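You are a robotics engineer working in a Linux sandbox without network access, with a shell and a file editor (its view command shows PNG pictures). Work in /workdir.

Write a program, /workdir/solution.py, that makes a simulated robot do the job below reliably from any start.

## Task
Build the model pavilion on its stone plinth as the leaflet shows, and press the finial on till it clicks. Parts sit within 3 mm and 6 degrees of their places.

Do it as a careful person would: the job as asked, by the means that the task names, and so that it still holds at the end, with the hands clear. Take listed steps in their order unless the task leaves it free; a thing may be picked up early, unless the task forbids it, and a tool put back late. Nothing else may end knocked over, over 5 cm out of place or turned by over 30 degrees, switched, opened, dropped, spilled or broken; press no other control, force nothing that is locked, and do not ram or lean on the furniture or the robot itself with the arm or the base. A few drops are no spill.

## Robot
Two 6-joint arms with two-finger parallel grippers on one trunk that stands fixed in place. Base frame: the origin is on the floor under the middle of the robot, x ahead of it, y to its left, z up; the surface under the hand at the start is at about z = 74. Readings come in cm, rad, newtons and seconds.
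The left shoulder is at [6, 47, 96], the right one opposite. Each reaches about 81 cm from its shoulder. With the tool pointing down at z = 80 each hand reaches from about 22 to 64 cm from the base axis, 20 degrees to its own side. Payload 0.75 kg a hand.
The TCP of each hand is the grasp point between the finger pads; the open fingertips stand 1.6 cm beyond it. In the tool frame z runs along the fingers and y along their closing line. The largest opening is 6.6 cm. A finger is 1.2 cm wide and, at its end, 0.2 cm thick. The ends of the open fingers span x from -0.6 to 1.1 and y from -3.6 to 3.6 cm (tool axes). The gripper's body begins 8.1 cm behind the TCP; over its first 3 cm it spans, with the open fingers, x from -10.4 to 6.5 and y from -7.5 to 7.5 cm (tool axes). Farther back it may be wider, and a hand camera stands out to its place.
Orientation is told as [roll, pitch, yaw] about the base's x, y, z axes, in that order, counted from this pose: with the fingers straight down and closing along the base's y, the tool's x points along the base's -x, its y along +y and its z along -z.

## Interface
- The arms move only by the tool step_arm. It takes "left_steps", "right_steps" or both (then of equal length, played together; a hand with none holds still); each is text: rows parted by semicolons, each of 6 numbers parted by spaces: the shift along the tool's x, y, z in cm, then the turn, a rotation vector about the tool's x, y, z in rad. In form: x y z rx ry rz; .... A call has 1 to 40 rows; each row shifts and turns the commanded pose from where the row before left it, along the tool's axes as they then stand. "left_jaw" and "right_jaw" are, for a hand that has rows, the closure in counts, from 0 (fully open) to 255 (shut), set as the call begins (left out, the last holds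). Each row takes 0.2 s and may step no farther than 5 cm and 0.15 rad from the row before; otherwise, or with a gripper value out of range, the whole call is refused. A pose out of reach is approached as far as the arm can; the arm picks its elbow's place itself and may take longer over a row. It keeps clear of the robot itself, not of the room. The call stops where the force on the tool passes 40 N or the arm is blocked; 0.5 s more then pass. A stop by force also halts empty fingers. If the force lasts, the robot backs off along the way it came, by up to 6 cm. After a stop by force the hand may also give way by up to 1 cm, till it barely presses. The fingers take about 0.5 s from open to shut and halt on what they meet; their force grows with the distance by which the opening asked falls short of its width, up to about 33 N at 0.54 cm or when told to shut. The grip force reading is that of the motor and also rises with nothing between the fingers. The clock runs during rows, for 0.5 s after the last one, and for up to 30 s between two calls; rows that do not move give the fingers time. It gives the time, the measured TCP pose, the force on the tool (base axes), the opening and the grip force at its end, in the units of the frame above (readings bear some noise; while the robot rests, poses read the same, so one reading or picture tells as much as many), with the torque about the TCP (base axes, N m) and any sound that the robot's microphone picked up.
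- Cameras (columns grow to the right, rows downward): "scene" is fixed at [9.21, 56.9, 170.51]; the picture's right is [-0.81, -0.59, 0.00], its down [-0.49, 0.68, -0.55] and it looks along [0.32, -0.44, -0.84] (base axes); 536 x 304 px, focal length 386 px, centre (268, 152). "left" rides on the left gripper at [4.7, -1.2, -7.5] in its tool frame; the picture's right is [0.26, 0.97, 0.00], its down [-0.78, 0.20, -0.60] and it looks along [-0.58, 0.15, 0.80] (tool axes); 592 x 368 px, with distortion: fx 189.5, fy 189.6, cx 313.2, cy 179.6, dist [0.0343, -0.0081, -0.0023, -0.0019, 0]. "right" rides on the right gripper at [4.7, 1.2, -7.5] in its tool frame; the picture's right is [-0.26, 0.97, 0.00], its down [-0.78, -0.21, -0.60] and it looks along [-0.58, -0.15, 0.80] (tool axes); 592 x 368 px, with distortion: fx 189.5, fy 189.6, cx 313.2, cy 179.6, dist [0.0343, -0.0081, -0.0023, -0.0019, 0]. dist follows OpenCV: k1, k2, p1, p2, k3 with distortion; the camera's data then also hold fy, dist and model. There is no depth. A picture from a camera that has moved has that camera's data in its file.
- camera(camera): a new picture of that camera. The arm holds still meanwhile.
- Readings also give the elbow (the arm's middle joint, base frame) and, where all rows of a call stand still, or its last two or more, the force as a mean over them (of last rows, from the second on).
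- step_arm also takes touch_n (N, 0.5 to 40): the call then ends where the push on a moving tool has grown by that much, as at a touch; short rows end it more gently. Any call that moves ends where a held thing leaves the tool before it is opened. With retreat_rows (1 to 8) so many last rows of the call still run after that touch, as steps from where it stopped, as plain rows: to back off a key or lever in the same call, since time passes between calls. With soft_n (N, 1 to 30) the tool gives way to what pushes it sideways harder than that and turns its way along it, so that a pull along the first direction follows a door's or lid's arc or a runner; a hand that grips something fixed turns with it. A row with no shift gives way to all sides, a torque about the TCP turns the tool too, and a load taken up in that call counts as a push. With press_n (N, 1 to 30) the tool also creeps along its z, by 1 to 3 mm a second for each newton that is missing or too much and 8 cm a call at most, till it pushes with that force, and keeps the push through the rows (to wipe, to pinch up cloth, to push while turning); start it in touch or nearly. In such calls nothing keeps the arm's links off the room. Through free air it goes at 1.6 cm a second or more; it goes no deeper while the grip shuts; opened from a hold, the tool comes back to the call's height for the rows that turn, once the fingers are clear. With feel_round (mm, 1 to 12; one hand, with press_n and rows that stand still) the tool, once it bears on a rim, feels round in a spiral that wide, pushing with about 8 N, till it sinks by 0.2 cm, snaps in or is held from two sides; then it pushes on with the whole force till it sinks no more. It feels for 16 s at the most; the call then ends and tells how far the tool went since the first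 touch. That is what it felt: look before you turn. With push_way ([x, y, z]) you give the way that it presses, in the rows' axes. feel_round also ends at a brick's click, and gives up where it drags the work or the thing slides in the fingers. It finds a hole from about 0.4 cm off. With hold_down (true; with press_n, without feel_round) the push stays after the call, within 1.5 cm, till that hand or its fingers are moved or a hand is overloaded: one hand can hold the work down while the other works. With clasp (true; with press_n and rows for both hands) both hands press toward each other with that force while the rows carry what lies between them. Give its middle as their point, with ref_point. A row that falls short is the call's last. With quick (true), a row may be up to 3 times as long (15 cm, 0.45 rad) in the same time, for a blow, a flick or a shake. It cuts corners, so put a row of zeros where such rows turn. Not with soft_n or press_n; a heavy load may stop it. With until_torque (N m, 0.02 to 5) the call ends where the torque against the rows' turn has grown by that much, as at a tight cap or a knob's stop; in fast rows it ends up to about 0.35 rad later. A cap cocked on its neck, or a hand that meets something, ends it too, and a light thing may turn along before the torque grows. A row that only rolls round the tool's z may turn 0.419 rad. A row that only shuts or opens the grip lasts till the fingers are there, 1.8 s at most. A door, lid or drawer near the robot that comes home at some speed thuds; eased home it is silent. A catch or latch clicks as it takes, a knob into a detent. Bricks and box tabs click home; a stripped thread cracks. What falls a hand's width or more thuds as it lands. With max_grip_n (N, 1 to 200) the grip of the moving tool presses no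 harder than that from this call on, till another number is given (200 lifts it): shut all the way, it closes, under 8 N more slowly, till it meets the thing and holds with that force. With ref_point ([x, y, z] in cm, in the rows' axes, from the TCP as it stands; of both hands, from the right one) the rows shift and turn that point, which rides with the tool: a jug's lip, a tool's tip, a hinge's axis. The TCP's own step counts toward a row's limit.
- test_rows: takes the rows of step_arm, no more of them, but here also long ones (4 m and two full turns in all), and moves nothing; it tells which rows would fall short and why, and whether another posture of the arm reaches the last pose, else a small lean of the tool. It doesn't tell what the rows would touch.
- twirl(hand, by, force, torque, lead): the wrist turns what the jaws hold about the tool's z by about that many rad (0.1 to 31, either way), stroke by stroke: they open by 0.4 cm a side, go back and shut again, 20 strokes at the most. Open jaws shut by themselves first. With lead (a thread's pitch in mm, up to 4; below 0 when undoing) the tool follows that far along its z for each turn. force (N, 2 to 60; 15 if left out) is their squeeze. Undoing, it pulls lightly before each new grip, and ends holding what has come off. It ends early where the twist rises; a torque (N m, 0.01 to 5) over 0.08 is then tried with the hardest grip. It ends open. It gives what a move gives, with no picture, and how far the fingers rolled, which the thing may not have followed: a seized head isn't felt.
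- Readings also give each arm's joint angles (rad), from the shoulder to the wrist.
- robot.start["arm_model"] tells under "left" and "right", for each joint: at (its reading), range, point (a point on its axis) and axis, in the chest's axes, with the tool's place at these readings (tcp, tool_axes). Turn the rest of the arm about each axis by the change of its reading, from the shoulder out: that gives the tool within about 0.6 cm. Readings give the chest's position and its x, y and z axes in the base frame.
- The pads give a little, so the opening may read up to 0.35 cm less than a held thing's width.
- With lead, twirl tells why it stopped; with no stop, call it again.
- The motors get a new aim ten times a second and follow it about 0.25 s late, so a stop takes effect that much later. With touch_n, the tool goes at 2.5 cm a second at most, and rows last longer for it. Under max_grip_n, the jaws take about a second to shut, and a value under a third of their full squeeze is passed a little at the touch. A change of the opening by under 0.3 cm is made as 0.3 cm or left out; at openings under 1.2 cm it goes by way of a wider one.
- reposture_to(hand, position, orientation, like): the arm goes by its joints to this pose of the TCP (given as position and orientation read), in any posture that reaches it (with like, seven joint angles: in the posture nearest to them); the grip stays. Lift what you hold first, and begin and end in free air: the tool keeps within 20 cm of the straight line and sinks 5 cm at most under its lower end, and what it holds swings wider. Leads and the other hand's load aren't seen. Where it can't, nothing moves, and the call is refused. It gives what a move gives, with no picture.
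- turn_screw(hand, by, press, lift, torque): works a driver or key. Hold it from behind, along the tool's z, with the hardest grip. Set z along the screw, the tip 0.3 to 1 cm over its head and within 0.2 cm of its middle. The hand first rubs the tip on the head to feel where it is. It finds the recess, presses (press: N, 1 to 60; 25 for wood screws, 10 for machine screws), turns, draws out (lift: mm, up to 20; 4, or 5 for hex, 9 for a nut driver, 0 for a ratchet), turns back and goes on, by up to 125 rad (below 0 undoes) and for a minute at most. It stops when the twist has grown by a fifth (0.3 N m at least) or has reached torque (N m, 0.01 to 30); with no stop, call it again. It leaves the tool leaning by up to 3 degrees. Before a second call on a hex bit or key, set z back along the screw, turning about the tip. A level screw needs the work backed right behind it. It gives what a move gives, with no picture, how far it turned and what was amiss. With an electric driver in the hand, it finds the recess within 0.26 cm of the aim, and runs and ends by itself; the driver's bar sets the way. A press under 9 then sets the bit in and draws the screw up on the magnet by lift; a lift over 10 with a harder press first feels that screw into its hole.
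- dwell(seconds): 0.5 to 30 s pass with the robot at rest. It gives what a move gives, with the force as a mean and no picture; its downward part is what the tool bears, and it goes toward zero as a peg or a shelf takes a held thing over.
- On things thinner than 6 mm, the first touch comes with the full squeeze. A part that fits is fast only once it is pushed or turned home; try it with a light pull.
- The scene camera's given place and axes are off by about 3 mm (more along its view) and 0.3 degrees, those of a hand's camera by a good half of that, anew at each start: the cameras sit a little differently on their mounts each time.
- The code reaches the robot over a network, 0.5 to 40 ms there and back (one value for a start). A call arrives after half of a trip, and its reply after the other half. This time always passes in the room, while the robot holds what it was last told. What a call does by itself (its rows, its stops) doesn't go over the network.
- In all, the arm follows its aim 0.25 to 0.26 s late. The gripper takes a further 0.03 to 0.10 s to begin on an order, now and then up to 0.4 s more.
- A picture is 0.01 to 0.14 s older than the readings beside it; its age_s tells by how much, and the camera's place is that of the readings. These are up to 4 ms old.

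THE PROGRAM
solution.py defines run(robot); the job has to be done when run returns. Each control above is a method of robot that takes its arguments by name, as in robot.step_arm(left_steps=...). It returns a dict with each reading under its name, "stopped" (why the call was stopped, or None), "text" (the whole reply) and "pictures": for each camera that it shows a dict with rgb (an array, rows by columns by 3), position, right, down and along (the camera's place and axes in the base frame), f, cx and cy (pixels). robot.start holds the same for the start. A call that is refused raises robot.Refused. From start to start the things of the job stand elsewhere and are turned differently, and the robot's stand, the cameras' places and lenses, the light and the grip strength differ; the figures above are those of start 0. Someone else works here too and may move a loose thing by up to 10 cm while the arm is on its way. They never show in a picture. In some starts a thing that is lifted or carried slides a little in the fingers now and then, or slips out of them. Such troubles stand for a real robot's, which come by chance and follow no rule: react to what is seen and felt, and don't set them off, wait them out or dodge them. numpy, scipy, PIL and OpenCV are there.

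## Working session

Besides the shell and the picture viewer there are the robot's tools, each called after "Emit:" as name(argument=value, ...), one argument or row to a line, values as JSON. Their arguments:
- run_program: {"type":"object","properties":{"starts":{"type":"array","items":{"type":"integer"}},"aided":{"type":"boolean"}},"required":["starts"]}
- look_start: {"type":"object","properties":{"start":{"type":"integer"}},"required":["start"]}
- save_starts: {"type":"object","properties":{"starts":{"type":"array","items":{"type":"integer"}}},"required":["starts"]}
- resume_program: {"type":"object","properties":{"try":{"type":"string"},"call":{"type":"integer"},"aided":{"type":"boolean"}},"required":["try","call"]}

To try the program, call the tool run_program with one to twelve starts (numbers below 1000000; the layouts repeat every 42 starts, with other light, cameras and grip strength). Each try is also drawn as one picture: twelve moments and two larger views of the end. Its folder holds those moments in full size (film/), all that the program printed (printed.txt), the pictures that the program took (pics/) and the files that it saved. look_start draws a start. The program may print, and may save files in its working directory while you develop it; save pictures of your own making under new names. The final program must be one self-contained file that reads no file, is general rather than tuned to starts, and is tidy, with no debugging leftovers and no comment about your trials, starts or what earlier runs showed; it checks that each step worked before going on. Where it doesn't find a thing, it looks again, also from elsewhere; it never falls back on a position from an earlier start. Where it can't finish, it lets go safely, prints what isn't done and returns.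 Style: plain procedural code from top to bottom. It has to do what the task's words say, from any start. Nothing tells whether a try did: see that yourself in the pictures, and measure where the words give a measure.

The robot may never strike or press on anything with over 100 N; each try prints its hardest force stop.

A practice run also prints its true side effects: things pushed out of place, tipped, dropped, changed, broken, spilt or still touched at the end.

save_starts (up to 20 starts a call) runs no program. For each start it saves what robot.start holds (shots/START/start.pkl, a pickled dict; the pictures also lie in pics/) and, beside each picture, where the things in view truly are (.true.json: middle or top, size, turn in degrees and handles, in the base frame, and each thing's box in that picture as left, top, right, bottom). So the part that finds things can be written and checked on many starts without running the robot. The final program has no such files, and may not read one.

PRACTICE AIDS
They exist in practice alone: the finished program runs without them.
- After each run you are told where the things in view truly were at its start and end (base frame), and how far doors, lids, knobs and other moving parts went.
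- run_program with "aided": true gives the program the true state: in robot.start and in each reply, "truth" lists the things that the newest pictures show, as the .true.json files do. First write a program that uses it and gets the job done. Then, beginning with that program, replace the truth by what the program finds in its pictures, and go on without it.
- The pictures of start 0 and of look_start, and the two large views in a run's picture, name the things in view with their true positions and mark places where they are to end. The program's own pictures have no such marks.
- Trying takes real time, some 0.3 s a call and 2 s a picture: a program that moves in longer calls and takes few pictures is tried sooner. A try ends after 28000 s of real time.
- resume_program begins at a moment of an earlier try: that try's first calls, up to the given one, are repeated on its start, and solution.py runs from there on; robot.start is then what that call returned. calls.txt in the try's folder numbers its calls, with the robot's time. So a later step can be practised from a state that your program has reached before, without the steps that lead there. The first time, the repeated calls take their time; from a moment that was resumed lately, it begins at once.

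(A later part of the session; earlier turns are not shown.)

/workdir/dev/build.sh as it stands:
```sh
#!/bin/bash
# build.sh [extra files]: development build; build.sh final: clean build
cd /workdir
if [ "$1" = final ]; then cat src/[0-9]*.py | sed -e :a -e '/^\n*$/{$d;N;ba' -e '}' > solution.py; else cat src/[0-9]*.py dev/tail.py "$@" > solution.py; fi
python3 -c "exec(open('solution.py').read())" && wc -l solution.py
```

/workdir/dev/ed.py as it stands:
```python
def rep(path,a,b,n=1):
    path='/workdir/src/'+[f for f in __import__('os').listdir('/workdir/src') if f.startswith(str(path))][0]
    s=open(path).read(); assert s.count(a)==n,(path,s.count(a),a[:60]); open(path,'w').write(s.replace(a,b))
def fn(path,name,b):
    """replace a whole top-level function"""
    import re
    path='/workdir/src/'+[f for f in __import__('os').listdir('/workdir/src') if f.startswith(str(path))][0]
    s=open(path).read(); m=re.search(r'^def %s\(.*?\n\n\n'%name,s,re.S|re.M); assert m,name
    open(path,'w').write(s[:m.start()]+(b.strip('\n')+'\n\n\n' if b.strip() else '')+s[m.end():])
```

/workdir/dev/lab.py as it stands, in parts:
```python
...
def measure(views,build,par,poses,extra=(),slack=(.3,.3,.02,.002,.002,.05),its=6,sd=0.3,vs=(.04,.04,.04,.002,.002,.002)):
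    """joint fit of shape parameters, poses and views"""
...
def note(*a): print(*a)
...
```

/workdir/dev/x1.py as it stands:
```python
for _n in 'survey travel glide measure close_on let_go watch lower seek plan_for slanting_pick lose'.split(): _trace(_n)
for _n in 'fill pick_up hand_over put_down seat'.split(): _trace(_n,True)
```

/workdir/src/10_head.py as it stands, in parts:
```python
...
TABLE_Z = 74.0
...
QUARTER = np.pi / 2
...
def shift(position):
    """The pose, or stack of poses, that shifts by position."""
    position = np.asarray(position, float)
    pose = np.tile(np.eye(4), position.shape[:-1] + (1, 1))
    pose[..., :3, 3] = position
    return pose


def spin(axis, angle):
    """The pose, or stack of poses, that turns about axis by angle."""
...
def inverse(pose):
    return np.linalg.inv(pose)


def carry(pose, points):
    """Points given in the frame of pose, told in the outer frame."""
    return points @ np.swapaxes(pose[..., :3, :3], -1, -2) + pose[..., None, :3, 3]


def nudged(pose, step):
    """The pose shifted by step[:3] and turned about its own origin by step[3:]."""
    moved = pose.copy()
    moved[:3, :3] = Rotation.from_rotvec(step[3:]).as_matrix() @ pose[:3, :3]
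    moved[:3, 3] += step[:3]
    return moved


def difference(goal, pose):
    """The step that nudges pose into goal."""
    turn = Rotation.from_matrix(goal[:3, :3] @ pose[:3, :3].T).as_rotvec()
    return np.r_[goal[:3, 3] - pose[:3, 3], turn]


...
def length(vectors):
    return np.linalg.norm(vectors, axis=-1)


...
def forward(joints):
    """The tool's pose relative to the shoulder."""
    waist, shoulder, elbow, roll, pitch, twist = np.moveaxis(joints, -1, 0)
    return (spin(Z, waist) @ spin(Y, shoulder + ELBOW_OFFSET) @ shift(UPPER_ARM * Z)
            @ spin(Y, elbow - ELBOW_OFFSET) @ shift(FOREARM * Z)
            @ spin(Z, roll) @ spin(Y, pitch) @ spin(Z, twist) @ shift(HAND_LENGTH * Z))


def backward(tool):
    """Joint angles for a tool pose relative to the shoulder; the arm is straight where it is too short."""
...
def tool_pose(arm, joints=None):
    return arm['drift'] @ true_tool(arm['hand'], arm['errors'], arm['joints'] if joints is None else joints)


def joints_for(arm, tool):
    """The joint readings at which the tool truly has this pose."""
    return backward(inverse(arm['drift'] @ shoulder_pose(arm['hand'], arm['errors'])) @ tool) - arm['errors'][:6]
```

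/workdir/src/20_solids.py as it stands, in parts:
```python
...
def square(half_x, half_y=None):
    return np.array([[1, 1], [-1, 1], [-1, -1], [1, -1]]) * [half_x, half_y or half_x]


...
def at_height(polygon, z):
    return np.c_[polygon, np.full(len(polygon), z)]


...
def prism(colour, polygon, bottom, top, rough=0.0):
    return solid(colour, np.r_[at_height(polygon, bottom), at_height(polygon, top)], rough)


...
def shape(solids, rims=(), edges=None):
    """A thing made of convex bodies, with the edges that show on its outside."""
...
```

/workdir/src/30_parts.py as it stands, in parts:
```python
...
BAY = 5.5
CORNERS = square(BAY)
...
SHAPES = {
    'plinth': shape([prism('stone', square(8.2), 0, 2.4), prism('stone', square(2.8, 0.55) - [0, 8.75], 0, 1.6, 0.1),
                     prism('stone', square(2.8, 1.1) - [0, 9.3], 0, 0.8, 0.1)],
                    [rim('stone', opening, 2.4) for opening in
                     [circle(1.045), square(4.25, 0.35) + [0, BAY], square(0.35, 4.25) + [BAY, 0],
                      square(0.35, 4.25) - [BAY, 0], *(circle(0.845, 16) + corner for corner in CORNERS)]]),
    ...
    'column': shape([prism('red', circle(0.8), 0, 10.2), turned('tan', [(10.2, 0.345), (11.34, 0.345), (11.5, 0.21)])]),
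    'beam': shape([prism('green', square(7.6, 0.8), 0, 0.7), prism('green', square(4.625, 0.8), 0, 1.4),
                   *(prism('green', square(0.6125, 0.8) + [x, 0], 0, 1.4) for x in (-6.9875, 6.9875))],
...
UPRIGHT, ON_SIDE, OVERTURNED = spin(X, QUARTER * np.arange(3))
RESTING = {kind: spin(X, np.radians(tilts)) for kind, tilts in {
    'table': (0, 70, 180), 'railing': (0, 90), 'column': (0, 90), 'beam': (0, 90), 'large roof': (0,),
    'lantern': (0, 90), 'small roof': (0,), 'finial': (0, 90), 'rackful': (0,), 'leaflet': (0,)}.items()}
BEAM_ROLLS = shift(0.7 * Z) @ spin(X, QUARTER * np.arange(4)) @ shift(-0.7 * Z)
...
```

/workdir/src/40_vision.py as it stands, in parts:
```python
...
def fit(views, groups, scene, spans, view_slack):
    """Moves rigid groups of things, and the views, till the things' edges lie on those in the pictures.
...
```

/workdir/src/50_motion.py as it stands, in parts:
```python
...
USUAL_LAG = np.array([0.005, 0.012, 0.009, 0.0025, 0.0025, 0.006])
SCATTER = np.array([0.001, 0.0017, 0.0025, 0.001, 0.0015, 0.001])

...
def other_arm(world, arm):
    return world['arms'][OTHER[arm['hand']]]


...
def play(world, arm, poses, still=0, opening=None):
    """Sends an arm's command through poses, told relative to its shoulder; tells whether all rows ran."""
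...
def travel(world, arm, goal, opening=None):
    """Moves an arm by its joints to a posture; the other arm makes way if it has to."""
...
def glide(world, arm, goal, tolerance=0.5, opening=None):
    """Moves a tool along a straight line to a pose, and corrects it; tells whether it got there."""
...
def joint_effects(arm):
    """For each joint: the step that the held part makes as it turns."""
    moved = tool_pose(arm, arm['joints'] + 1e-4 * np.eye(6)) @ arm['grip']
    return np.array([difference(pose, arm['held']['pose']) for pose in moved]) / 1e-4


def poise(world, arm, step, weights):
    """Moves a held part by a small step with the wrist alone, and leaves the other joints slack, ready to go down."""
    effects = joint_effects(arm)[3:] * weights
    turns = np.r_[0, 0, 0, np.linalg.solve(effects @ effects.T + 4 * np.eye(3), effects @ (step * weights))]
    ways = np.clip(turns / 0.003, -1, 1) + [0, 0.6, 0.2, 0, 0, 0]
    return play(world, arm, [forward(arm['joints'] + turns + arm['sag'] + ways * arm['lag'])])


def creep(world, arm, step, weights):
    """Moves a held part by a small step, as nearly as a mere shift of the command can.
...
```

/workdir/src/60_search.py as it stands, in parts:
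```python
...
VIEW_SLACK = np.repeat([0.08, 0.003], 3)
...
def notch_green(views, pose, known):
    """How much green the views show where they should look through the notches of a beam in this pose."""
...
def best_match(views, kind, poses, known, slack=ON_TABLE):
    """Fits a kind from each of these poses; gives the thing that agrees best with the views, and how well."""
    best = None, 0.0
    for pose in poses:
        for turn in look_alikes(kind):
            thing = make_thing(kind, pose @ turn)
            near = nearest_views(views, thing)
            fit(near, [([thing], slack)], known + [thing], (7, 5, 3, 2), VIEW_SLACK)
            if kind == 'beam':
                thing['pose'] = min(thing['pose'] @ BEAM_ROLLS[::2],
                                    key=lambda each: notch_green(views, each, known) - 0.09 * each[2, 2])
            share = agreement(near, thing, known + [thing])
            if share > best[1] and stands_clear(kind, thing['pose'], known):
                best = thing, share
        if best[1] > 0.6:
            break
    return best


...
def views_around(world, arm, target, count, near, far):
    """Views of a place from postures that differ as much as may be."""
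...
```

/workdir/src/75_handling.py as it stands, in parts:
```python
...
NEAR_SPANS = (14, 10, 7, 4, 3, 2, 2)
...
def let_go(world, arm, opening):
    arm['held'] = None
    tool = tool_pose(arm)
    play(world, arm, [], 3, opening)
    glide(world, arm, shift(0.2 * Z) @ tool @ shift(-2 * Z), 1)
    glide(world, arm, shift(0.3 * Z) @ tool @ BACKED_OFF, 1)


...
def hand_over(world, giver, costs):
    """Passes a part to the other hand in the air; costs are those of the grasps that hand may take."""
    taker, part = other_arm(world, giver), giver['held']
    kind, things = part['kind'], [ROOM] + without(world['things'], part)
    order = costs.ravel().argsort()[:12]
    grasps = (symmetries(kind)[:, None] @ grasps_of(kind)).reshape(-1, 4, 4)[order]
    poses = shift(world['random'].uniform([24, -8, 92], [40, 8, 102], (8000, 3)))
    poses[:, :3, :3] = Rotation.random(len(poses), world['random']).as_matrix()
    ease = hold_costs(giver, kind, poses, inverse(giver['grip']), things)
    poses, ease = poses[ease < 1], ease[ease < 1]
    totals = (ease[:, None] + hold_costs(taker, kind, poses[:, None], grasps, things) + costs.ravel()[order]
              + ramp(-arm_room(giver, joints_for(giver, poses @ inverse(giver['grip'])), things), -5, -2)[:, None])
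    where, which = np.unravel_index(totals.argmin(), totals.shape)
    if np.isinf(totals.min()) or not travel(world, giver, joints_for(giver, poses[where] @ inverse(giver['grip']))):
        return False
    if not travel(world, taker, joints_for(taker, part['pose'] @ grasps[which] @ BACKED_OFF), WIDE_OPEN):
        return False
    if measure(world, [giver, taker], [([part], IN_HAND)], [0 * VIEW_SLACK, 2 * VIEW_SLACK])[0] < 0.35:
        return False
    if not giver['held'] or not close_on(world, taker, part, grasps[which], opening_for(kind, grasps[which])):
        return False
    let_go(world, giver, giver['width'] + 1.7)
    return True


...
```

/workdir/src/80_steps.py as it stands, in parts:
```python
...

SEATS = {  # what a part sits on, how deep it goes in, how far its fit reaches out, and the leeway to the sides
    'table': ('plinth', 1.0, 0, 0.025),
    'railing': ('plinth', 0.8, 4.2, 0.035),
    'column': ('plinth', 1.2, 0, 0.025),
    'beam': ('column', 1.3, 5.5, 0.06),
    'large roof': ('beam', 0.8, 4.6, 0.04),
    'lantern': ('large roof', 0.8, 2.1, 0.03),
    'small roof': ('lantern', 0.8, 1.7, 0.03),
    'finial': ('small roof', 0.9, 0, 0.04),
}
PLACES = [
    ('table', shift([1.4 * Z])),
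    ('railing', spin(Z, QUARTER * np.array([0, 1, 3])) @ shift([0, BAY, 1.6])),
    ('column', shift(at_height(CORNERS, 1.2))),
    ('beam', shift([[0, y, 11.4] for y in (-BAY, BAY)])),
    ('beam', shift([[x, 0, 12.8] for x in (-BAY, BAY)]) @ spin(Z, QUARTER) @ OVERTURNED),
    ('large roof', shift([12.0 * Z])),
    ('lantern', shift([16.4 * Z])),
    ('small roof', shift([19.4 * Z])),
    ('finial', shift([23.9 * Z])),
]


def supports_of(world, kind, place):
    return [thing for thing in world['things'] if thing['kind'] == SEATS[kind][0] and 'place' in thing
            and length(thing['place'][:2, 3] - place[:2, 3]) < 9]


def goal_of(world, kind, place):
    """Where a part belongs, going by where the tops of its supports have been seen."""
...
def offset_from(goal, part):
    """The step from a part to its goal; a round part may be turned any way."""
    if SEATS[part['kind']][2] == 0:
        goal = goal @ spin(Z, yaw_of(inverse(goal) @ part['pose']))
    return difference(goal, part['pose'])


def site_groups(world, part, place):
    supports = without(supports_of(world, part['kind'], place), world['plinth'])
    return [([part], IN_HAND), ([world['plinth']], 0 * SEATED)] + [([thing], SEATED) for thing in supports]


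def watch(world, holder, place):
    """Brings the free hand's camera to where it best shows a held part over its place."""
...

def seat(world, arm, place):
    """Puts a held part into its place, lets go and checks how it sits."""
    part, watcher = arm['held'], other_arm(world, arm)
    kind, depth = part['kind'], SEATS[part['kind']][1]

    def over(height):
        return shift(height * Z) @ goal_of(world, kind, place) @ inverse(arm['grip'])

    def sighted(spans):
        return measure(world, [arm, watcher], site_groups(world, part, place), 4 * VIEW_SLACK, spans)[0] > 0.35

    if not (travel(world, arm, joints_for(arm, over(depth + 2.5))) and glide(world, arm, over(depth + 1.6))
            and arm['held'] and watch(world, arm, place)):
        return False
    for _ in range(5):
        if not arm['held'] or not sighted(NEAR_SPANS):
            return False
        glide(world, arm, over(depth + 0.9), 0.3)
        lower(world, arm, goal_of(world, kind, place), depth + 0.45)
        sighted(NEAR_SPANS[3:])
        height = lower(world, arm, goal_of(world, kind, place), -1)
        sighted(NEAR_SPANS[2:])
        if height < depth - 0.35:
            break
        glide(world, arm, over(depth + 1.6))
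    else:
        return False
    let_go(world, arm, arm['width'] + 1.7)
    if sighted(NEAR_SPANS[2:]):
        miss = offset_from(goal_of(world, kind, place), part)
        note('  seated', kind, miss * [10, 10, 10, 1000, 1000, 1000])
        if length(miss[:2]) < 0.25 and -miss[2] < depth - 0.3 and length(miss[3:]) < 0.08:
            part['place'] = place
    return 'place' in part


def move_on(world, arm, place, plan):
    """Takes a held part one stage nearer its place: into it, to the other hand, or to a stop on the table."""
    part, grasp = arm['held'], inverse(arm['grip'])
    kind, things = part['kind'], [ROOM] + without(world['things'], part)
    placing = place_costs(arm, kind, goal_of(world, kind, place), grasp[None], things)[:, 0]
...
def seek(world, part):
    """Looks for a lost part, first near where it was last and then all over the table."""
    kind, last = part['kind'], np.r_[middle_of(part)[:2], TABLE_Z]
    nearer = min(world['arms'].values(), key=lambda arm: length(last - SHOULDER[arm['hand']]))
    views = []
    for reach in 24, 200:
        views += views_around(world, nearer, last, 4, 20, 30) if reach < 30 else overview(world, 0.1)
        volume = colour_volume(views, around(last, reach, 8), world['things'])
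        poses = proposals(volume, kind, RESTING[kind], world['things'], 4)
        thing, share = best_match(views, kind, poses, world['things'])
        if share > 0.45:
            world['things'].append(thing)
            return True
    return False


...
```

View /workdir/pics/a.png

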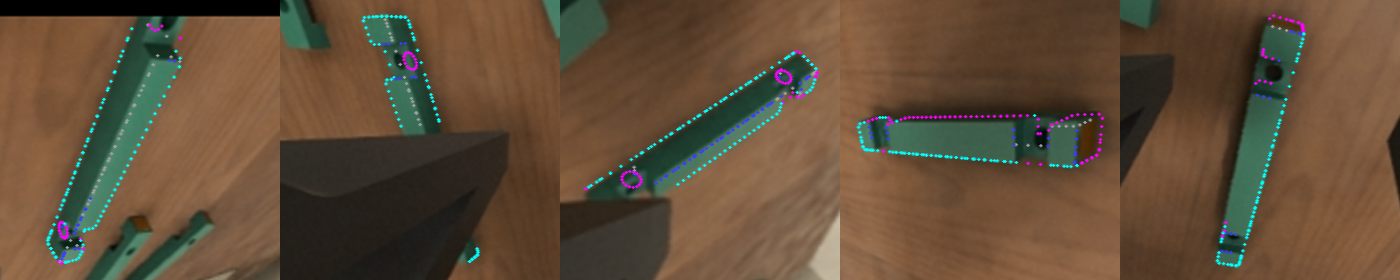

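```bash
cd /workdir/dev && cat > t.py <<'E'
from ed import *
rep(30,"""    'beam': shape([prism('green', square(7.6, 0.8), 0, 0.7),""","""    'beam': shape([*(prism('gold', square(0.007, 0.8) + [x, 0], 0, 1.4, 0.1) for x in (-7.607, 7.607)),
                   prism('green', square(7.6, 0.8), 0, 0.7),""")
rep(60,"""                thing['pose'] = min(thing['pose'] @ BEAM_ROLLS[::2],
                                    key=lambda each: notch_green(views, each, known) - 0.09 * each[2, 2])
""","""                thing['pose'] = min(thing['pose'] @ BEAM_ROLLS,
                                    key=lambda each: notch_green(views, each, known) - 0.25 * (each[2, 2] + 0.18) ** 2)
                thing['pose'] = shift((TABLE_Z - carry(thing['pose'], SHAPES[kind]['points'])[:, 2].min()) * Z) @ thing['pose']
                fit(near, [([thing], slack)], known + [thing], (3, 2), VIEW_SLACK)
""")
rep(30,"'beam': (0, 90),","'beam': (0,),")
rep(50,"SCATTER = ","STIFFNESS = np.array([43, 265, 227, 78, 37, 10.4]) * 100  # N cm / rad\nSCATTER = ")
s=open('/workdir/src/80_steps.py').read(); a=s.index('SEATS = '); b=s.index('def supports_of')
open('/workdir/src/80_steps.py','w').write(s[:a]+'''SEATS = {  # what a part sits on, how deep it goes in, how far its fit reaches out, and the leeway to the sides
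    'table': ('plinth', 0.8, 0, 0.06),
    'railing': ('plinth', 0.8, 4.2, 0.045),
    'column': ('plinth', 1.4, 0, 0.05),
    'beam': ('column', 1.3, 5.5, 0.08),
    'large roof': ('beam', 0.8, 4.6, 0.05),
    'lantern': ('large roof', 0.8, 2.1, 0.04),
    'small roof': ('lantern', 0.8, 1.7, 0.04),
    'finial': ('small roof', 0.9, 0, 0.05),
}
PLACES = [
    ('table', shift([1.6 * Z])),
    ('railing', spin(Z, QUARTER * np.array([0, 1, 3])) @ shift([0, BAY, 1.6])),
    ('column', shift(at_height(CORNERS, 1.0))),
    ('beam', shift([[0, y, 11.2] for y in (-BAY, BAY)])),
    ('beam', shift([[x, 0, 12.6] for x in (-BAY, BAY)]) @ spin(Z, QUARTER) @ OVERTURNED),
    ('large roof', shift([11.8 * Z])),
    ('lantern', shift([16.2 * Z])),
    ('small roof', shift([19.2 * Z])),
    ('finial', shift([23.7 * Z])),
]


'''+s[b:])
fn(80,'lower','''
def lower(world, arm, goal):
    \"\"\"Lowers a held part in small steps, past the rim only in line with its goal, till it is down or blocked.\"\"\"
    part = arm['held']
    _, depth, lever, leeway = SEATS[part['kind']]
    free = {name: arm[name] for name in ('sag', 'lag', 'doubt')}
    waited = stalled = patience = 0
    for _ in range(36):
        miss = offset_from(goal, part)
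        over, askew = -miss[2] - depth, abs(miss[5]) * lever
        allowed = leeway + 0.004 * waited
        step = miss * [0.8, 0.8, 0, 0.5, 0.5, 0.8]
        if not arm['held'] or over < 0.06 - depth or stalled >= (3 if over < 0.15 else 5):
            break
        if over > 0.15 and not stalled:
            free = {name: arm[name] for name in free}
        if over < -0.15:
            down = creep(world, arm, np.r_[0.4 * step[:2], -0.3, step[3:]], np.r_[1, 1, 1, 0, 0, 0])
        elif patience <= 0 or (askew > allowed and over > 0.1):
            down, patience, waited = False, 4, waited + 1
            if length(miss[:2]) > 0.3 or length(miss[3:5]) > 0.035:
                glide(world, arm, shift((depth + 0.6) * Z) @ nudged(part['pose'], miss) @ inverse(arm['grip']), 0.3)
            elif arm['held']:
                poise(world, arm, step, np.r_[1, 1, 0.1, 1, 1, lever])
                continue
            patience = 0
        elif np.hypot(length(miss[:2]), askew) < allowed + 0.15 * max(over - 0.15, 0) + 0.04 * (over < 0.05):
            down = creep(world, arm, np.r_[step[:2], -0.17, step[3:]], np.r_[1, 1, 1, 0, 0, lever])
        else:
            down, patience, waited = False, patience - 1, waited + 1
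            creep(world, arm, np.r_[step[:2], np.clip(0.25 - over, -0.17, 0.2), step[3:]],
                  np.r_[1, 1, 0.3 if over > 0.1 else 0.7, 0, 0, lever])
        note('  lower', miss * [10, 10, 10, 1000, 1000, 1000], down, stalled)
        stalled = stalled + 1 if down and offset_from(goal, part)[2] - miss[2] < 0.04 else 0
    arm.update(free)
    play(world, arm, [forward(arm['joints'] + arm['sag'])])


def press_home(world, arm):
    \"\"\"Presses a held part straight down, ever harder, till it clicks or slides in the fingers.\"\"\"
    part, trim = arm['held'], np.zeros(6)
    start = part['pose']
    for force in range(4, 35, 3):
        step = difference(start, part['pose'])
        note('  press', force, step * [10, 10, 10, 1000, 1000, 1000], world['clicked'])
        if world['clicked'] or not arm['held'] or step[2] > 1.0 or length(step[:2]) > 0.8:
            break
        effects = joint_effects(arm)
        turns, torques = np.linalg.solve(effects.T, step * [1, 1, 0, 1, 1, 1]), -force * effects[:, 2]
        trim += 0.5 * turns
        if not play(world, arm, [forward(arm['joints'] + arm['sag'] + turns + trim + torques / STIFFNESS)], 1):
            break
    load = backward(arm['command']) - arm['joints'] - arm['sag']
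    play(world, arm, forward(arm['joints'] + arm['sag'] + np.outer(np.linspace(0.8, 0, 5), load)))
    return world['clicked']


def height_over(goal, part):
    \"\"\"How far the highest side of a part's fit stands over its goal.\"\"\"
    miss = goal[:3, :3].T @ offset_from(goal, part)[3:]
    tilt = abs(miss[1]) if part['kind'] in ('railing', 'beam') else length(miss[:2])
    return part['pose'][2, 3] - goal[2, 3] + tilt * SEATS[part['kind']][2]
''')
fn(80,'seat','''
def seat(world, arm, place):
    \"\"\"Puts a held part into its place, lets go and checks how it sits.\"\"\"
    part, watcher = arm['held'], other_arm(world, arm)
    kind, depth = part['kind'], SEATS[part['kind']][1]

    def goal():
        return goal_of(world, kind, place)

    def over(height):
        return shift(height * Z) @ goal() @ inverse(arm['grip'])

    def sighted(spans):
        return measure(world, [arm, watcher], site_groups(world, part, place), 4 * VIEW_SLACK, spans)[0] > 0.3

    world['clicked'] = False
    if not (travel(world, arm, joints_for(arm, over(depth + 2.5))) and glide(world, arm, over(depth + 1.3))
            and arm['held'] and watch(world, arm, place) and sighted(NEAR_SPANS)):
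        return False
    for attempt in range(8):
        if length(offset_from(goal(), part) * [1, 1, 0, 8, 8, 8]) > 0.6:
            glide(world, arm, over(depth + 1.0), 0.3)
            sighted(NEAR_SPANS[2:])
        if not glide(world, arm, over(depth + 0.7), 0.3) or not arm['held']:
            return False
        lower(world, arm, shift(world['random'].normal(0, 0.015 * attempt, 3) * [1, 1, 0]) @ goal())
        if not arm['held'] or not sighted(NEAR_SPANS[1:]):
            return False
        note('  height', height_over(goal(), part), offset_from(goal(), part) * [10, 10, 10, 1000, 1000, 1000])
        if height_over(goal(), part) < (depth - 0.2 if kind == 'finial' else 0.35):
            break
        glide(world, arm, shift((depth + 0.7 + offset_from(goal(), part)[2]) * Z) @ tool_pose(arm))
    else:
        return False
    pressed = kind != 'finial' or press_home(world, arm)
    let_go(world, arm, arm['width'] + 1.7)
    if sighted(NEAR_SPANS[2:]) and pressed:
        miss = offset_from(goal(), part)
        note('  seated', kind, miss * [10, 10, 10, 1000, 1000, 1000])
        if length(miss[:2]) < 0.3 and height_over(goal(), part) < 0.35 and length(miss[3:]) < 0.09:
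            part.update(place=place, pose=nudged(part['pose'], miss * [0.6, 0.6, 0.6, 1, 1, 0.6]))
    return 'place' in part
''')
rep(80,"""    return [thing for thing in world['things'] if thing['kind'] == SEATS[kind][0] and 'place' in thing
""","""    return [thing for thing in world['things'] if thing['kind'] == SEATS[kind][0] and 'place' in thing
""")
rep(75,"uniform([24, -8, 92], [40, 8, 102], (8000, 3))","uniform([world['front'] + 6, -15, 86], [48, 15, 102], (8000, 3))")
rep(75,"""    poses, ease = poses[ease < 1], ease[ease < 1]
""","""    ease += 0.03 * (poses[:, 2, 3] - 90) + 0.05 * np.maximum(world['front'] + 14 - poses[:, 0, 3], 0)
    poses, ease = poses[ease.argsort()[:400]], np.sort(ease)[:400]
""")
rep(80,"views_around(world, nearer, last, 4, 20, 30)","views_around(world, nearer, last, 4, 22, 32)")
E
python3 t.py; sed -i "s/'survey travel/'press_home survey travel/" x1.py; ./build.sh dev/x1.py
```

```text
1688 solution.py
```

Emit:
run_program(
  starts=[5,6,0,37,3,4,8,11],
  aided=true,
)

```text
start 5: the program ran to its end; ended at 428 s after 240 calls; force stops 0; side effects: none; picture: runs/026_start5/film.png
truly, at the start (base frame, cm): 
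truly, at the end (base frame, cm): 
RuntimeError() (1562, 'fill')
calls 240 pictures 58 cpu 78 real 531

start 6: the program ran to its end; ended at 939 s after 736 calls; force stops 0; side effects: pv beam is still touched; picture: runs/026_start6/film.png
truly, at the start (base frame, cm): 
truly, at the end (base frame, cm): 
RuntimeError() (1562, 'fill')
calls 736 pictures 117 cpu 107 real 1293

start 0: the program ran to its end; ended at 1522 s after 1327 calls; force stops 0; side effects: pv small roof is still touched; picture: runs/026_start0/film.png
truly, at the start (base frame, cm): 
truly, at the end (base frame, cm): stone plinth middle [37.6, 1.2, 75.2], turned 97.0 degrees; pavilion column middle [30.2, 5.8, 80.7], turned 6.0 degrees; pavilion column middle [41.1, 7.1, 80.7], turned 156.0 degrees; pavilion railing middle [35.8, 6.5, 77.7], turned 7.0 degrees; large pavilion roof middle [36.3, 1.0, 88.5], turned -173.0 degrees; pavilion lantern middle [36.2, 0.9, 92.3], turned 97.0 degrees; small pavilion roof middle [36.1, 0.9, 96.3], turned -172.0 degrees; parts holder middle [36.1, 32.7, 74.9], turned -94.0 degrees; leaflet middle [79.3, 1.0, 87.3], turned -98.0 degrees
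RuntimeError() (1562, 'fill')
calls 1327 pictures 174 cpu 146 real 2925

start 37: the program ran to its end; ended at 656 s after 497 calls; force stops 0; side effects: none; picture: runs/026_start37/film.png
truly, at the start (base frame, cm): 
truly, at the end (base frame, cm): 
RuntimeError() (1562, 'fill')
calls 497 pictures 81 cpu 86 real 887

start 3: the program ran to its end; ended at 469 s after 271 calls; force stops 0; side effects: none; picture: runs/026_start3/film.png
truly, at the start (base frame, cm): 
truly, at the end (base frame, cm): 
left: 13
calls 271 pictures 60 cpu 84 real 618

start 4: the program ran to its end; ended at 427 s after 334 calls; force stops 0; side effects: pv railing is still touched; picture: runs/026_start4/film.png
truly, at the start (base frame, cm): 
truly, at the end (base frame, cm): 
RuntimeError() (1562, 'fill')
calls 334 pictures 50 cpu 69 real 635

start 8: the program ran to its end; ended at 547 s after 418 calls; force stops 0; side effects: pv railing is still touched; picture: runs/026_start8/film.png
truly, at the start (base frame, cm): 
truly, at the end (base frame, cm): 
RuntimeError() (1562, 'fill')
calls 418 pictures 64 cpu 75 real 774

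start 11: the program ran to its end; ended at 760 s after 559 calls; force stops 0; side effects: none; picture: runs/026_start11/film.png
truly, at the start (base frame, cm): 
truly, at the end (base frame, cm): 
RuntimeError() (1562, 'fill')
calls 559 pictures 91 cpu 97 real 1021
```

```bash
cd /workdir && ls && ls src dev && wc -l src/* && ls -d run*/ tries* 2>/dev/null | head -50
```

```text
dev
pics
runs
shots
solution.py
src
start0
dev:
R.npy
X14.pkl
a.txt
base0.py
build.sh
cal0.py
cal1.py
cal2.py
cal7.pkl
col.py
e1.py
e2.py
e3.py
e4.py
e5.py
e6.py
e7.py
e8.py
ed.py
exp_common.py
feas.py
fing.py
lab.py
lay11.pkl
lay14.pkl
lay22.pkl
lay3.pkl
lay31.pkl
lay35.pkl
lay38.pkl
layouts.pkl
low.py
m1.py
m2.py
meas0.py
mk.py
mont.py
n.py
plinths.pkl
plot.py
show.py
showf.py
sim.py
stats1.py
sv0.pkl
sv100.pkl
sv11.pkl
sv12.pkl
sv14.pkl
sv15.pkl
sv16.pkl
sv2.pkl
sv22.pkl
sv3.pkl
sv31.pkl
sv35.pkl
sv38.pkl
sv4.pkl
sv6.pkl
sv8.pkl
sv9.pkl
t.py
t2.py
tail.py
x1.py
x2.py

src:
10_head.py
20_solids.py
30_parts.py
40_vision.py
50_motion.py
60_search.py
70_grasps.py
75_handling.py
80_steps.py
90_run.py
  141 src/10_head.py
   96 src/20_solids.py
  138 src/30_parts.py
  215 src/40_vision.py
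  253 src/50_motion.py
  252 src/60_search.py
  143 src/70_grasps.py
   99 src/75_handling.py
  241 src/80_steps.py
   37 src/90_run.py
 1615 total
runs/
```

```bash
cd /workdir && cat src/10_head.py src/20_solids.py src/30_parts.py
```

```text
"""Builds the model pavilion on its plinth with two arms and their hand cameras.

Each arm is first calibrated against the plinth. Every part is then found by its colour and shape,
measured by fitting its edges in the pictures, gripped so that its place can be reached (by way of
the other hand if need be), measured again over its place, lowered in and checked.
Lengths are in cm, angles in rad, and poses are 4 x 4 matrices in the base frame.
"""
import functools
import itertools

import cv2
import numpy as np
from scipy.optimize import least_squares
from scipy.spatial import ConvexHull
from scipy.spatial.distance import cdist
from scipy.spatial.transform import Rotation

HANDS = ('left', 'right')
OTHER = {'left': 'right', 'right': 'left'}
SIDE = {'left': 1, 'right': -1}
TABLE_Z = 74.0
WIDE_OPEN = 6.6
X, Y, Z = np.eye(3)
QUARTER = np.pi / 2


# ---------------------------------------------------------------- poses

def shift(position):
    """The pose, or stack of poses, that shifts by position."""
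    position = np.asarray(position, float)
    pose = np.tile(np.eye(4), position.shape[:-1] + (1, 1))
    pose[..., :3, 3] = position
    return pose


def spin(axis, angle):
    """The pose, or stack of poses, that turns about axis by angle."""
    cross = np.zeros((4, 4))
    cross[[2, 0, 1], [1, 2, 0]] = axis
    cross = cross - cross.T
    angle = np.asarray(angle, float)[..., None, None]
    return np.eye(4) + np.sin(angle) * cross + (1 - np.cos(angle)) * (cross @ cross)


def inverse(pose):
    return np.linalg.inv(pose)


def carry(pose, points):
    """Points given in the frame of pose, told in the outer frame."""
    return points @ np.swapaxes(pose[..., :3, :3], -1, -2) + pose[..., None, :3, 3]


def nudged(pose, step):
    """The pose shifted by step[:3] and turned about its own origin by step[3:]."""
    moved = pose.copy()
    moved[:3, :3] = Rotation.from_rotvec(step[3:]).as_matrix() @ pose[:3, :3]
    moved[:3, 3] += step[:3]
    return moved


def difference(goal, pose):
    """The step that nudges pose into goal."""
    turn = Rotation.from_matrix(goal[:3, :3] @ pose[:3, :3].T).as_rotvec()
    return np.r_[goal[:3, 3] - pose[:3, 3], turn]


def yaw_of(pose):
    return np.arctan2(pose[1, 0], pose[0, 0])


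def length(vectors):
    return np.linalg.norm(vectors, axis=-1)


def unit(vectors):
    return vectors / np.maximum(length(vectors), 1e-9)[..., None]


def ramp(values, low, high):
    return np.clip((values - low) / (high - low), 0, 1)


# ---------------------------------------------------------------- arm kinematics

SHOULDER = {'left': np.array([6.0, 47.0, 96.0]), 'right': np.array([6.0, -47.0, 96.0])}
UPPER_ARM, FOREARM, HAND_LENGTH, ELBOW_OFFSET = 30.585, 30.0, 19.975, 0.19595
JOINT_SIGN = {'left': np.array([-1, 1, 1, -1, 1, -1]), 'right': np.ones(6)}
CAMERA_MOUNT = {'left': nudged(np.eye(4), [4.68, -1.26, -7.6, -0.5451, -0.4180, 1.2624]),
                'right': nudged(np.eye(4), [4.71, 1.26, -7.5, -0.4475, -0.5824, 1.7567])}


def forward(joints):
    """The tool's pose relative to the shoulder."""
    waist, shoulder, elbow, roll, pitch, twist = np.moveaxis(joints, -1, 0)
    return (spin(Z, waist) @ spin(Y, shoulder + ELBOW_OFFSET) @ shift(UPPER_ARM * Z)
            @ spin(Y, elbow - ELBOW_OFFSET) @ shift(FOREARM * Z)
            @ spin(Z, roll) @ spin(Y, pitch) @ spin(Z, twist) @ shift(HAND_LENGTH * Z))


def backward(tool):
    """Joint angles for a tool pose relative to the shoulder; the arm is straight where it is too short."""
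    wrist = tool[..., :3, 3] - HAND_LENGTH * tool[..., :3, 2]
    cosine = (length(wrist) ** 2 - UPPER_ARM ** 2 - FOREARM ** 2) / (2 * UPPER_ARM * FOREARM)
    bend = np.arccos(np.clip(cosine, -1, 1))
    waist = np.arctan2(wrist[..., 1], wrist[..., 0])
    lean = (np.arctan2(length(wrist[..., :2]), wrist[..., 2])
            - np.arctan2(FOREARM * np.sin(bend), UPPER_ARM + FOREARM * np.cos(bend)))
    rest = spin(Y, -lean - bend) @ spin(Z, -waist) @ tool
    return np.stack([waist, lean - ELBOW_OFFSET, bend + ELBOW_OFFSET,
                     np.arctan2(rest[..., 1, 2], rest[..., 0, 2]), np.arccos(np.clip(rest[..., 2, 2], -1, 1)),
                     np.arctan2(rest[..., 2, 1], -rest[..., 2, 0])], -1)


def shoulder_pose(hand, errors):
    return nudged(shift(SHOULDER[hand]), errors[12:])


def true_tool(hand, errors, joints):
    """The tool's true pose at these joint readings; errors holds those of joints, camera mount and base."""
    return shoulder_pose(hand, errors) @ forward(joints + errors[:6])


def camera_mount(hand, errors):
    return nudged(CAMERA_MOUNT[hand], errors[6:12])


def camera_pose(hand, errors, joints):
    return true_tool(hand, errors, joints) @ camera_mount(hand, errors)


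def tool_pose(arm, joints=None):
    return arm['drift'] @ true_tool(arm['hand'], arm['errors'], arm['joints'] if joints is None else joints)


def joints_for(arm, tool):
    """The joint readings at which the tool truly has this pose."""
    return backward(inverse(arm['drift'] @ shoulder_pose(arm['hand'], arm['errors'])) @ tool) - arm['errors'][:6]


# ---------------------------------------------------------------- shapes

COLOURS = ('red', 'green', 'yellow', 'stone', 'tan', 'gold', 'black')
CREASE, ROUND, RIM = range(3)


def square(half_x, half_y=None):
    return np.array([[1, 1], [-1, 1], [-1, -1], [1, -1]]) * [half_x, half_y or half_x]


def circle(radius, corners=24):
    angles = np.arange(corners) * 2 * np.pi / corners
    return radius * np.c_[np.cos(angles), np.sin(angles)]


def at_height(polygon, z):
    return np.c_[polygon, np.full(len(polygon), z)]


def edge_samples(start, end, face_a, face_b, sort, colour, rough):
    """Rows of: point, direction, the normals of both faces, sort, colour, and the model's roughness."""
    count = max(1, round(length(end - start) / max(0.3, length(end - start) / 24)))
    return [np.r_[start + (end - start) * (k + 0.5) / count, unit(end - start), face_a, face_b,
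                  sort, COLOURS.index(colour), rough] for k in range(count)]


def solid(colour, points, rough=0.0):
    """The convex body around these points, with its faces and samples of its edges."""
    hull = ConvexHull(points)
    edges = []
    for a, (corners, neighbours) in enumerate(zip(hull.simplices, hull.neighbors)):
        for k, b in enumerate(neighbours):
            face_a, face_b = hull.equations[a, :3], hull.equations[b, :3]
            if a < b and face_a @ face_b < 0.9999:
                start, end = points[np.delete(corners, k)]
                edges += edge_samples(start, end, face_a, face_b, ROUND if face_a @ face_b > 0.6 else CREASE,
                                      colour, rough)
    return {'colour': colour, 'points': points[hull.vertices], 'edges': np.array(edges),
            'faces': np.unique(hull.equations.round(6), axis=0)}


def prism(colour, polygon, bottom, top, rough=0.0):
    return solid(colour, np.r_[at_height(polygon, bottom), at_height(polygon, top)], rough)


def turned(colour, profile, rough=0.0):
    """A convex body of revolution from (height, radius) pairs."""
    return solid(colour, np.vstack([at_height(circle(radius), z) for z, radius in profile]), rough)


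def rim(colour, polygon, z, facing=1):
    """Samples of the edge of an opening in a level face."""
    corners = at_height(polygon, z)
    return [row for start, end in zip(corners, np.roll(corners, -1, 0))
            for row in edge_samples(start, end, facing * Z, unit(np.cross(Z, end - start)), RIM, colour, 0.0)]


def body_gaps(body, points):
    """How far points lie outside a convex body, at least."""
    box = length(np.maximum(np.maximum(body['points'].min(0) - points, points - body['points'].max(0)), 0))
    planes = (points @ body['faces'][:, :3].T + body['faces'][:, 3]).max(-1)
    return np.where(planes > 0, np.maximum(planes, box), planes)


def thinned(points, spacing):
    return points[np.unique((points / spacing).round(), axis=0, return_index=True)[1]]


def shape(solids, rims=(), edges=None):
    """A thing made of convex bodies, with the edges that show on its outside."""
    if edges is None:
        edges = np.vstack([body['edges'] for body in solids])
    for face, next_face in ((6, 9), (9, 6)):
        beside = edges[:, :3] + 0.02 * edges[:, face:face + 3] - 0.01 * edges[:, next_face:next_face + 3]
        edges = edges[np.min([body_gaps(body, beside) for body in solids], 0) >= 0]
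    points = np.vstack([body['points'] for body in solids])
    middle = (points.min(0) + points.max(0)) / 2
    return {'solids': solids, 'edges': np.vstack([edges, *rims]), 'points': points, 'middle': middle,
            'radius': length(points - middle).max(),
            'probes': thinned(np.vstack([points] + [body['edges'][:, :3] for body in solids]), 1.2)}


def gaps(points, things, far=6.0):
    """How far points lie outside these things, up to far."""
    flat = points.reshape(-1, 3)
    gap = (np.zeros(points.shape[:-1]) + far).ravel()
    squares = (flat ** 2).sum(1)
    for thing in things:
        middle = middle_of(thing)
        near = np.flatnonzero(squares - 2 * flat @ middle + middle @ middle < (gap + thing['shape']['radius']) ** 2)
        local = (flat[near] - thing['pose'][:3, 3]) @ thing['pose'][:3, :3]
        for body in thing['shape']['solids'] if len(near) else ():
            gap[near] = np.minimum(gap[near], body_gaps(body, local))
    return gap.reshape(points.shape[:-1])


# ---------------------------------------------------------------- the kit

BAY = 5.5
CORNERS = square(BAY)


def eaves(half, z, lift):
    """Samples of a roof's four eaves, which curve up toward the corners."""
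    along = np.linspace(-1, 1, 25)
    line = np.c_[np.full(25, half), half * along, z + lift * np.abs(along) ** 3]
    return [edge_samples(start, end, Z, turn[:3, 0], RIM, 'yellow', 0.05)[0]
            for turn in spin(Z, QUARTER * np.arange(4))
            for start, end in zip(carry(turn, line), carry(turn, line[1:]))]


def slopes(sections):
    """A roof's slopes from (height, half width) pairs."""
    return [solid('yellow', np.r_[at_height(square(wide), low), at_height(square(narrow), high)])
            for (low, wide), (high, narrow) in zip(sections, sections[1:])]


def roof(crown, sections, rims):
    edges = np.vstack([body['edges'] for body in crown])
    return shape(crown + slopes(sections), rims, edges[edges[:, 2] > sections[-1][0] + 0.3])


SHAPES = {
    'plinth': shape([prism('stone', square(8.2), 0, 2.4), prism('stone', square(2.8, 0.55) - [0, 8.75], 0, 1.6, 0.1),
                     prism('stone', square(2.8, 1.1) - [0, 9.3], 0, 0.8, 0.1)],
                    [rim('stone', opening, 2.4) for opening in
                     [circle(1.045), square(4.25, 0.35) + [0, BAY], square(0.35, 4.25) + [BAY, 0],
                      square(0.35, 4.25) - [BAY, 0], *(circle(0.845, 16) + corner for corner in CORNERS)]]),
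    'leaflet': shape([solid('stone', np.r_[at_height(square(21.2, 0.4), 0),
                                           at_height(square(21.2, 0.4) + [0, 14.7], 25.7)], 0.5)]),
    'rack': shape([prism('tan', square(5.4, 12), 0, 1.8, 0.05)]),
    'table': shape([turned('stone', [(0, 0.92), (0.1, 1.0), (1.35, 1.0), (2.25, 0.7)]),
                    turned('stone', [(2.25, 0.7), (3.05, 1.25)], 0.1), prism('stone', circle(1.88), 3.05, 3.85)]),
    'railing': shape([prism('red', square(4.18, 0.3), 0, 4.2)]),
    'column': shape([prism('red', circle(0.8), 0, 10.2), turned('tan', [(10.2, 0.345), (11.34, 0.345), (11.5, 0.21)])]),
    'beam': shape([*(prism('gold', square(0.007, 0.8) + [x, 0], 0, 1.4, 0.1) for x in (-7.607, 7.607)),
                   prism('green', square(7.6, 0.8), 0, 0.7), prism('green', square(4.625, 0.8), 0, 1.4),
                   *(prism('green', square(0.6125, 0.8) + [x, 0], 0, 1.4) for x in (-6.9875, 6.9875))],
                  [rim('green', circle(0.436, 16) + [x, 0], z, facing)
                   for x in (-BAY, BAY) for z, facing in ((0.7, 1), (0, -1))]),
    'large roof': roof([prism('green', square(2.556), 3.6, 5.2)], [(0, 4.6), (1.23, 8.66), (2.2, 5.5), (3.9, 2.55)],
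                       [rim('green', square(2.15), 5.2), eaves(8.66, 1.23, 0.84)]),
    'lantern': shape([prism('red', square(2.1), 0, 3.8)], [rim('red', square(1.78), 3.8)]),
    'small roof': roof([prism('green', circle(1.17), 3.0, 4.5), turned('tan', [(4.5, 0.34), (5.22, 0.34), (5.4, 0.21)])],
                       [(0, 1.7), (1.15, 5.085), (1.9, 3.0), (3.2, 1.0)], [eaves(5.085, 1.15, 0.51)]),
    'finial': shape([turned('gold', [(0, 0.88), (0.39, 1.145), (1.26, 1.145), (1.93, 0.47)]),
                     turned('gold', [(1.93, 0.47), (2.27, 0.665), (2.57, 0.665), (3.49, 0.05)])],
                    [rim('gold', circle(0.38, 12), 0, -1)]),
}
IN_RACK = ([('column', shift([x, y, 0.5])) for x in (-2.8, 2.8) for y in (4.0, 9.6)]
           + [('railing', shift([0, y, 1.0])) for y in (-1.15, -5.65, -10.15)])
SHAPES['rackful'] = shape(SHAPES['rack']['solids'] + [solid('red', carry(place, SHAPES[kind]['solids'][0]['points']))
                                                      for kind, place in IN_RACK])


def make_thing(kind, pose):
    return {'kind': kind, 'shape': SHAPES[kind], 'pose': pose}


def middle_of(thing):
    return thing['pose'][:3, :3] @ thing['shape']['middle'] + thing['pose'][:3, 3]


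def without(things, *left_out):
    return [thing for thing in things if not any(thing is other for other in left_out)]


def rests(kind, turns):
    """The poses in which a thing, turned in each of these ways, lies with its middle over the table's origin."""
    poses = np.array([turn @ shift(-SHAPES[kind]['middle']) for turn in turns])
    poses[:, 2, 3] += TABLE_Z - carry(poses, SHAPES[kind]['points'])[..., 2].min(1)
    return poses


UPRIGHT, ON_SIDE, OVERTURNED = spin(X, QUARTER * np.arange(3))
RESTING = {kind: spin(X, np.radians(tilts)) for kind, tilts in {
    'table': (0, 70, 180), 'railing': (0, 90), 'column': (0, 90), 'beam': (0,), 'large roof': (0,),
    'lantern': (0, 90), 'small roof': (0,), 'finial': (0, 90), 'rackful': (0,), 'leaflet': (0,)}.items()}
BEAM_ROLLS = shift(0.7 * Z) @ spin(X, QUARTER * np.arange(4)) @ shift(-0.7 * Z)


# ---------------------------------------------------------------- the hands

FINGER_SECTIONS = np.array([  # z, x from, x to, y from and y to, counted from the fingertip's inner edge
    [1.6, -0.15, 0.87, 0.0, 0.2], [-4.2, -2.2, 2.2, 0.45, 2.2], [-5.0, -2.5, 3.0, 0.5, 2.4],
    [-6.2, -2.5, 3.0, 0.6, 2.5], [-8.0, -2.0, 2.0, 0.6, 2.5]])
FINGER = [np.array([[x, y, z] for z, *spans in pair for x in spans[:2] for y in spans[2:]])
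          for pair in zip(FINGER_SECTIONS, FINGER_SECTIONS[1:])]
SHAPES['finger'] = shape([solid('black', corners) for corners in FINGER])
SHAPES['far finger'] = shape([solid('black', corners * [1, -1, 1]) for corners in FINGER])
SHAPES['palm'] = shape([prism('black', square(2.6, 7.5), -10.2, -7), prism('black', square(3.4), -23, -10),
                        prism('black', square(4, 2.3) - [7, 0], -13.6, -8.4),
                        prism('black', square(2, 2.5) + [4.5, 0], -11, -8)])
SHAPES['forearm'] = shape([prism('black', square(3.2), 0, FOREARM)])
SHAPES['room'] = shape([prism('black', square(120), 0, TABLE_Z), prism('black', square(20, 64) - [2.7, 0], 0, 84.5),
                        prism('black', square(20, 80) + [99, 0], 0, 90),
                        *(prism('black', circle(radius, 8) + place[:2], 84, top)
                          for place in SHOULDER.values() for radius, top in ((10.5, 88.5), (7, 100)))])
SHAPES['unseen'] = shape([prism('black', square(120), 0, TABLE_Z + 12)])
ROOM = make_thing('room', np.eye(4))
PALM_BALLS = np.array([[x, y, -8.9, 2.6] for x in (-1, 1) for y in (-5.8, -2.9, 0, 2.9, 5.8)]
                      + [[x, y, z, radius] for x, z, radius in ((-8.4, -11, 3.3), (4.9, -8.8, 2.1)) for y in (-1, 1)]
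                      + [[0, 0, z, 4.6] for z in (-13, -16.5, -20)] + [[-5, 0, -12, 2.2]])


def hand_balls(opening):
    """Centres, in the tool frame, and radii of balls that cover a hand, more amply toward the wrist."""
    balls = []
    for z in (1.48, 1.0, 0.3, -0.6, -1.6, -2.8, -4.2, -5.6):
        back, front, inner, outer = (np.interp(-z, -FINGER_SECTIONS[:, 0], span) for span in FINGER_SECTIONS.T[1:])
        radius = (outer - inner) / 2
        balls += [[x, side * (inner + outer) / 2, z, radius + inner, side / 2]
                  for x in np.linspace(back + radius, front - radius, 3) for side in (1, -1)]
    balls = np.r_[balls, np.pad(PALM_BALLS, ((0, 0), (0, 1)))]
    return balls[:, :3] + np.multiply.outer(opening, np.outer(balls[:, 4], Y)), balls[:, 3]


def hand_things(tool, opening):
    return [make_thing('finger', tool @ shift(Y * opening / 2)), make_thing('far finger', tool @ shift(-Y * opening / 2)),
            make_thing('palm', tool)]


def elbow_pose(arm, joints):
    waist, shoulder, elbow = np.moveaxis(joints + arm['errors'][:6], -1, 0)[:3]
    return (shift(SHOULDER[arm['hand']]) @ spin(Z, waist) @ spin(Y, shoulder + ELBOW_OFFSET) @ shift(UPPER_ARM * Z)
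            @ spin(Y, elbow - ELBOW_OFFSET))


def arm_things(arm, joints=None):
    """An arm's hand and forearm, as things that are in the way."""
    joints = arm['joints'] if joints is None else joints
    return hand_things(tool_pose(arm, joints), arm['width']) + [make_thing('forearm', elbow_pose(arm, joints))]
```

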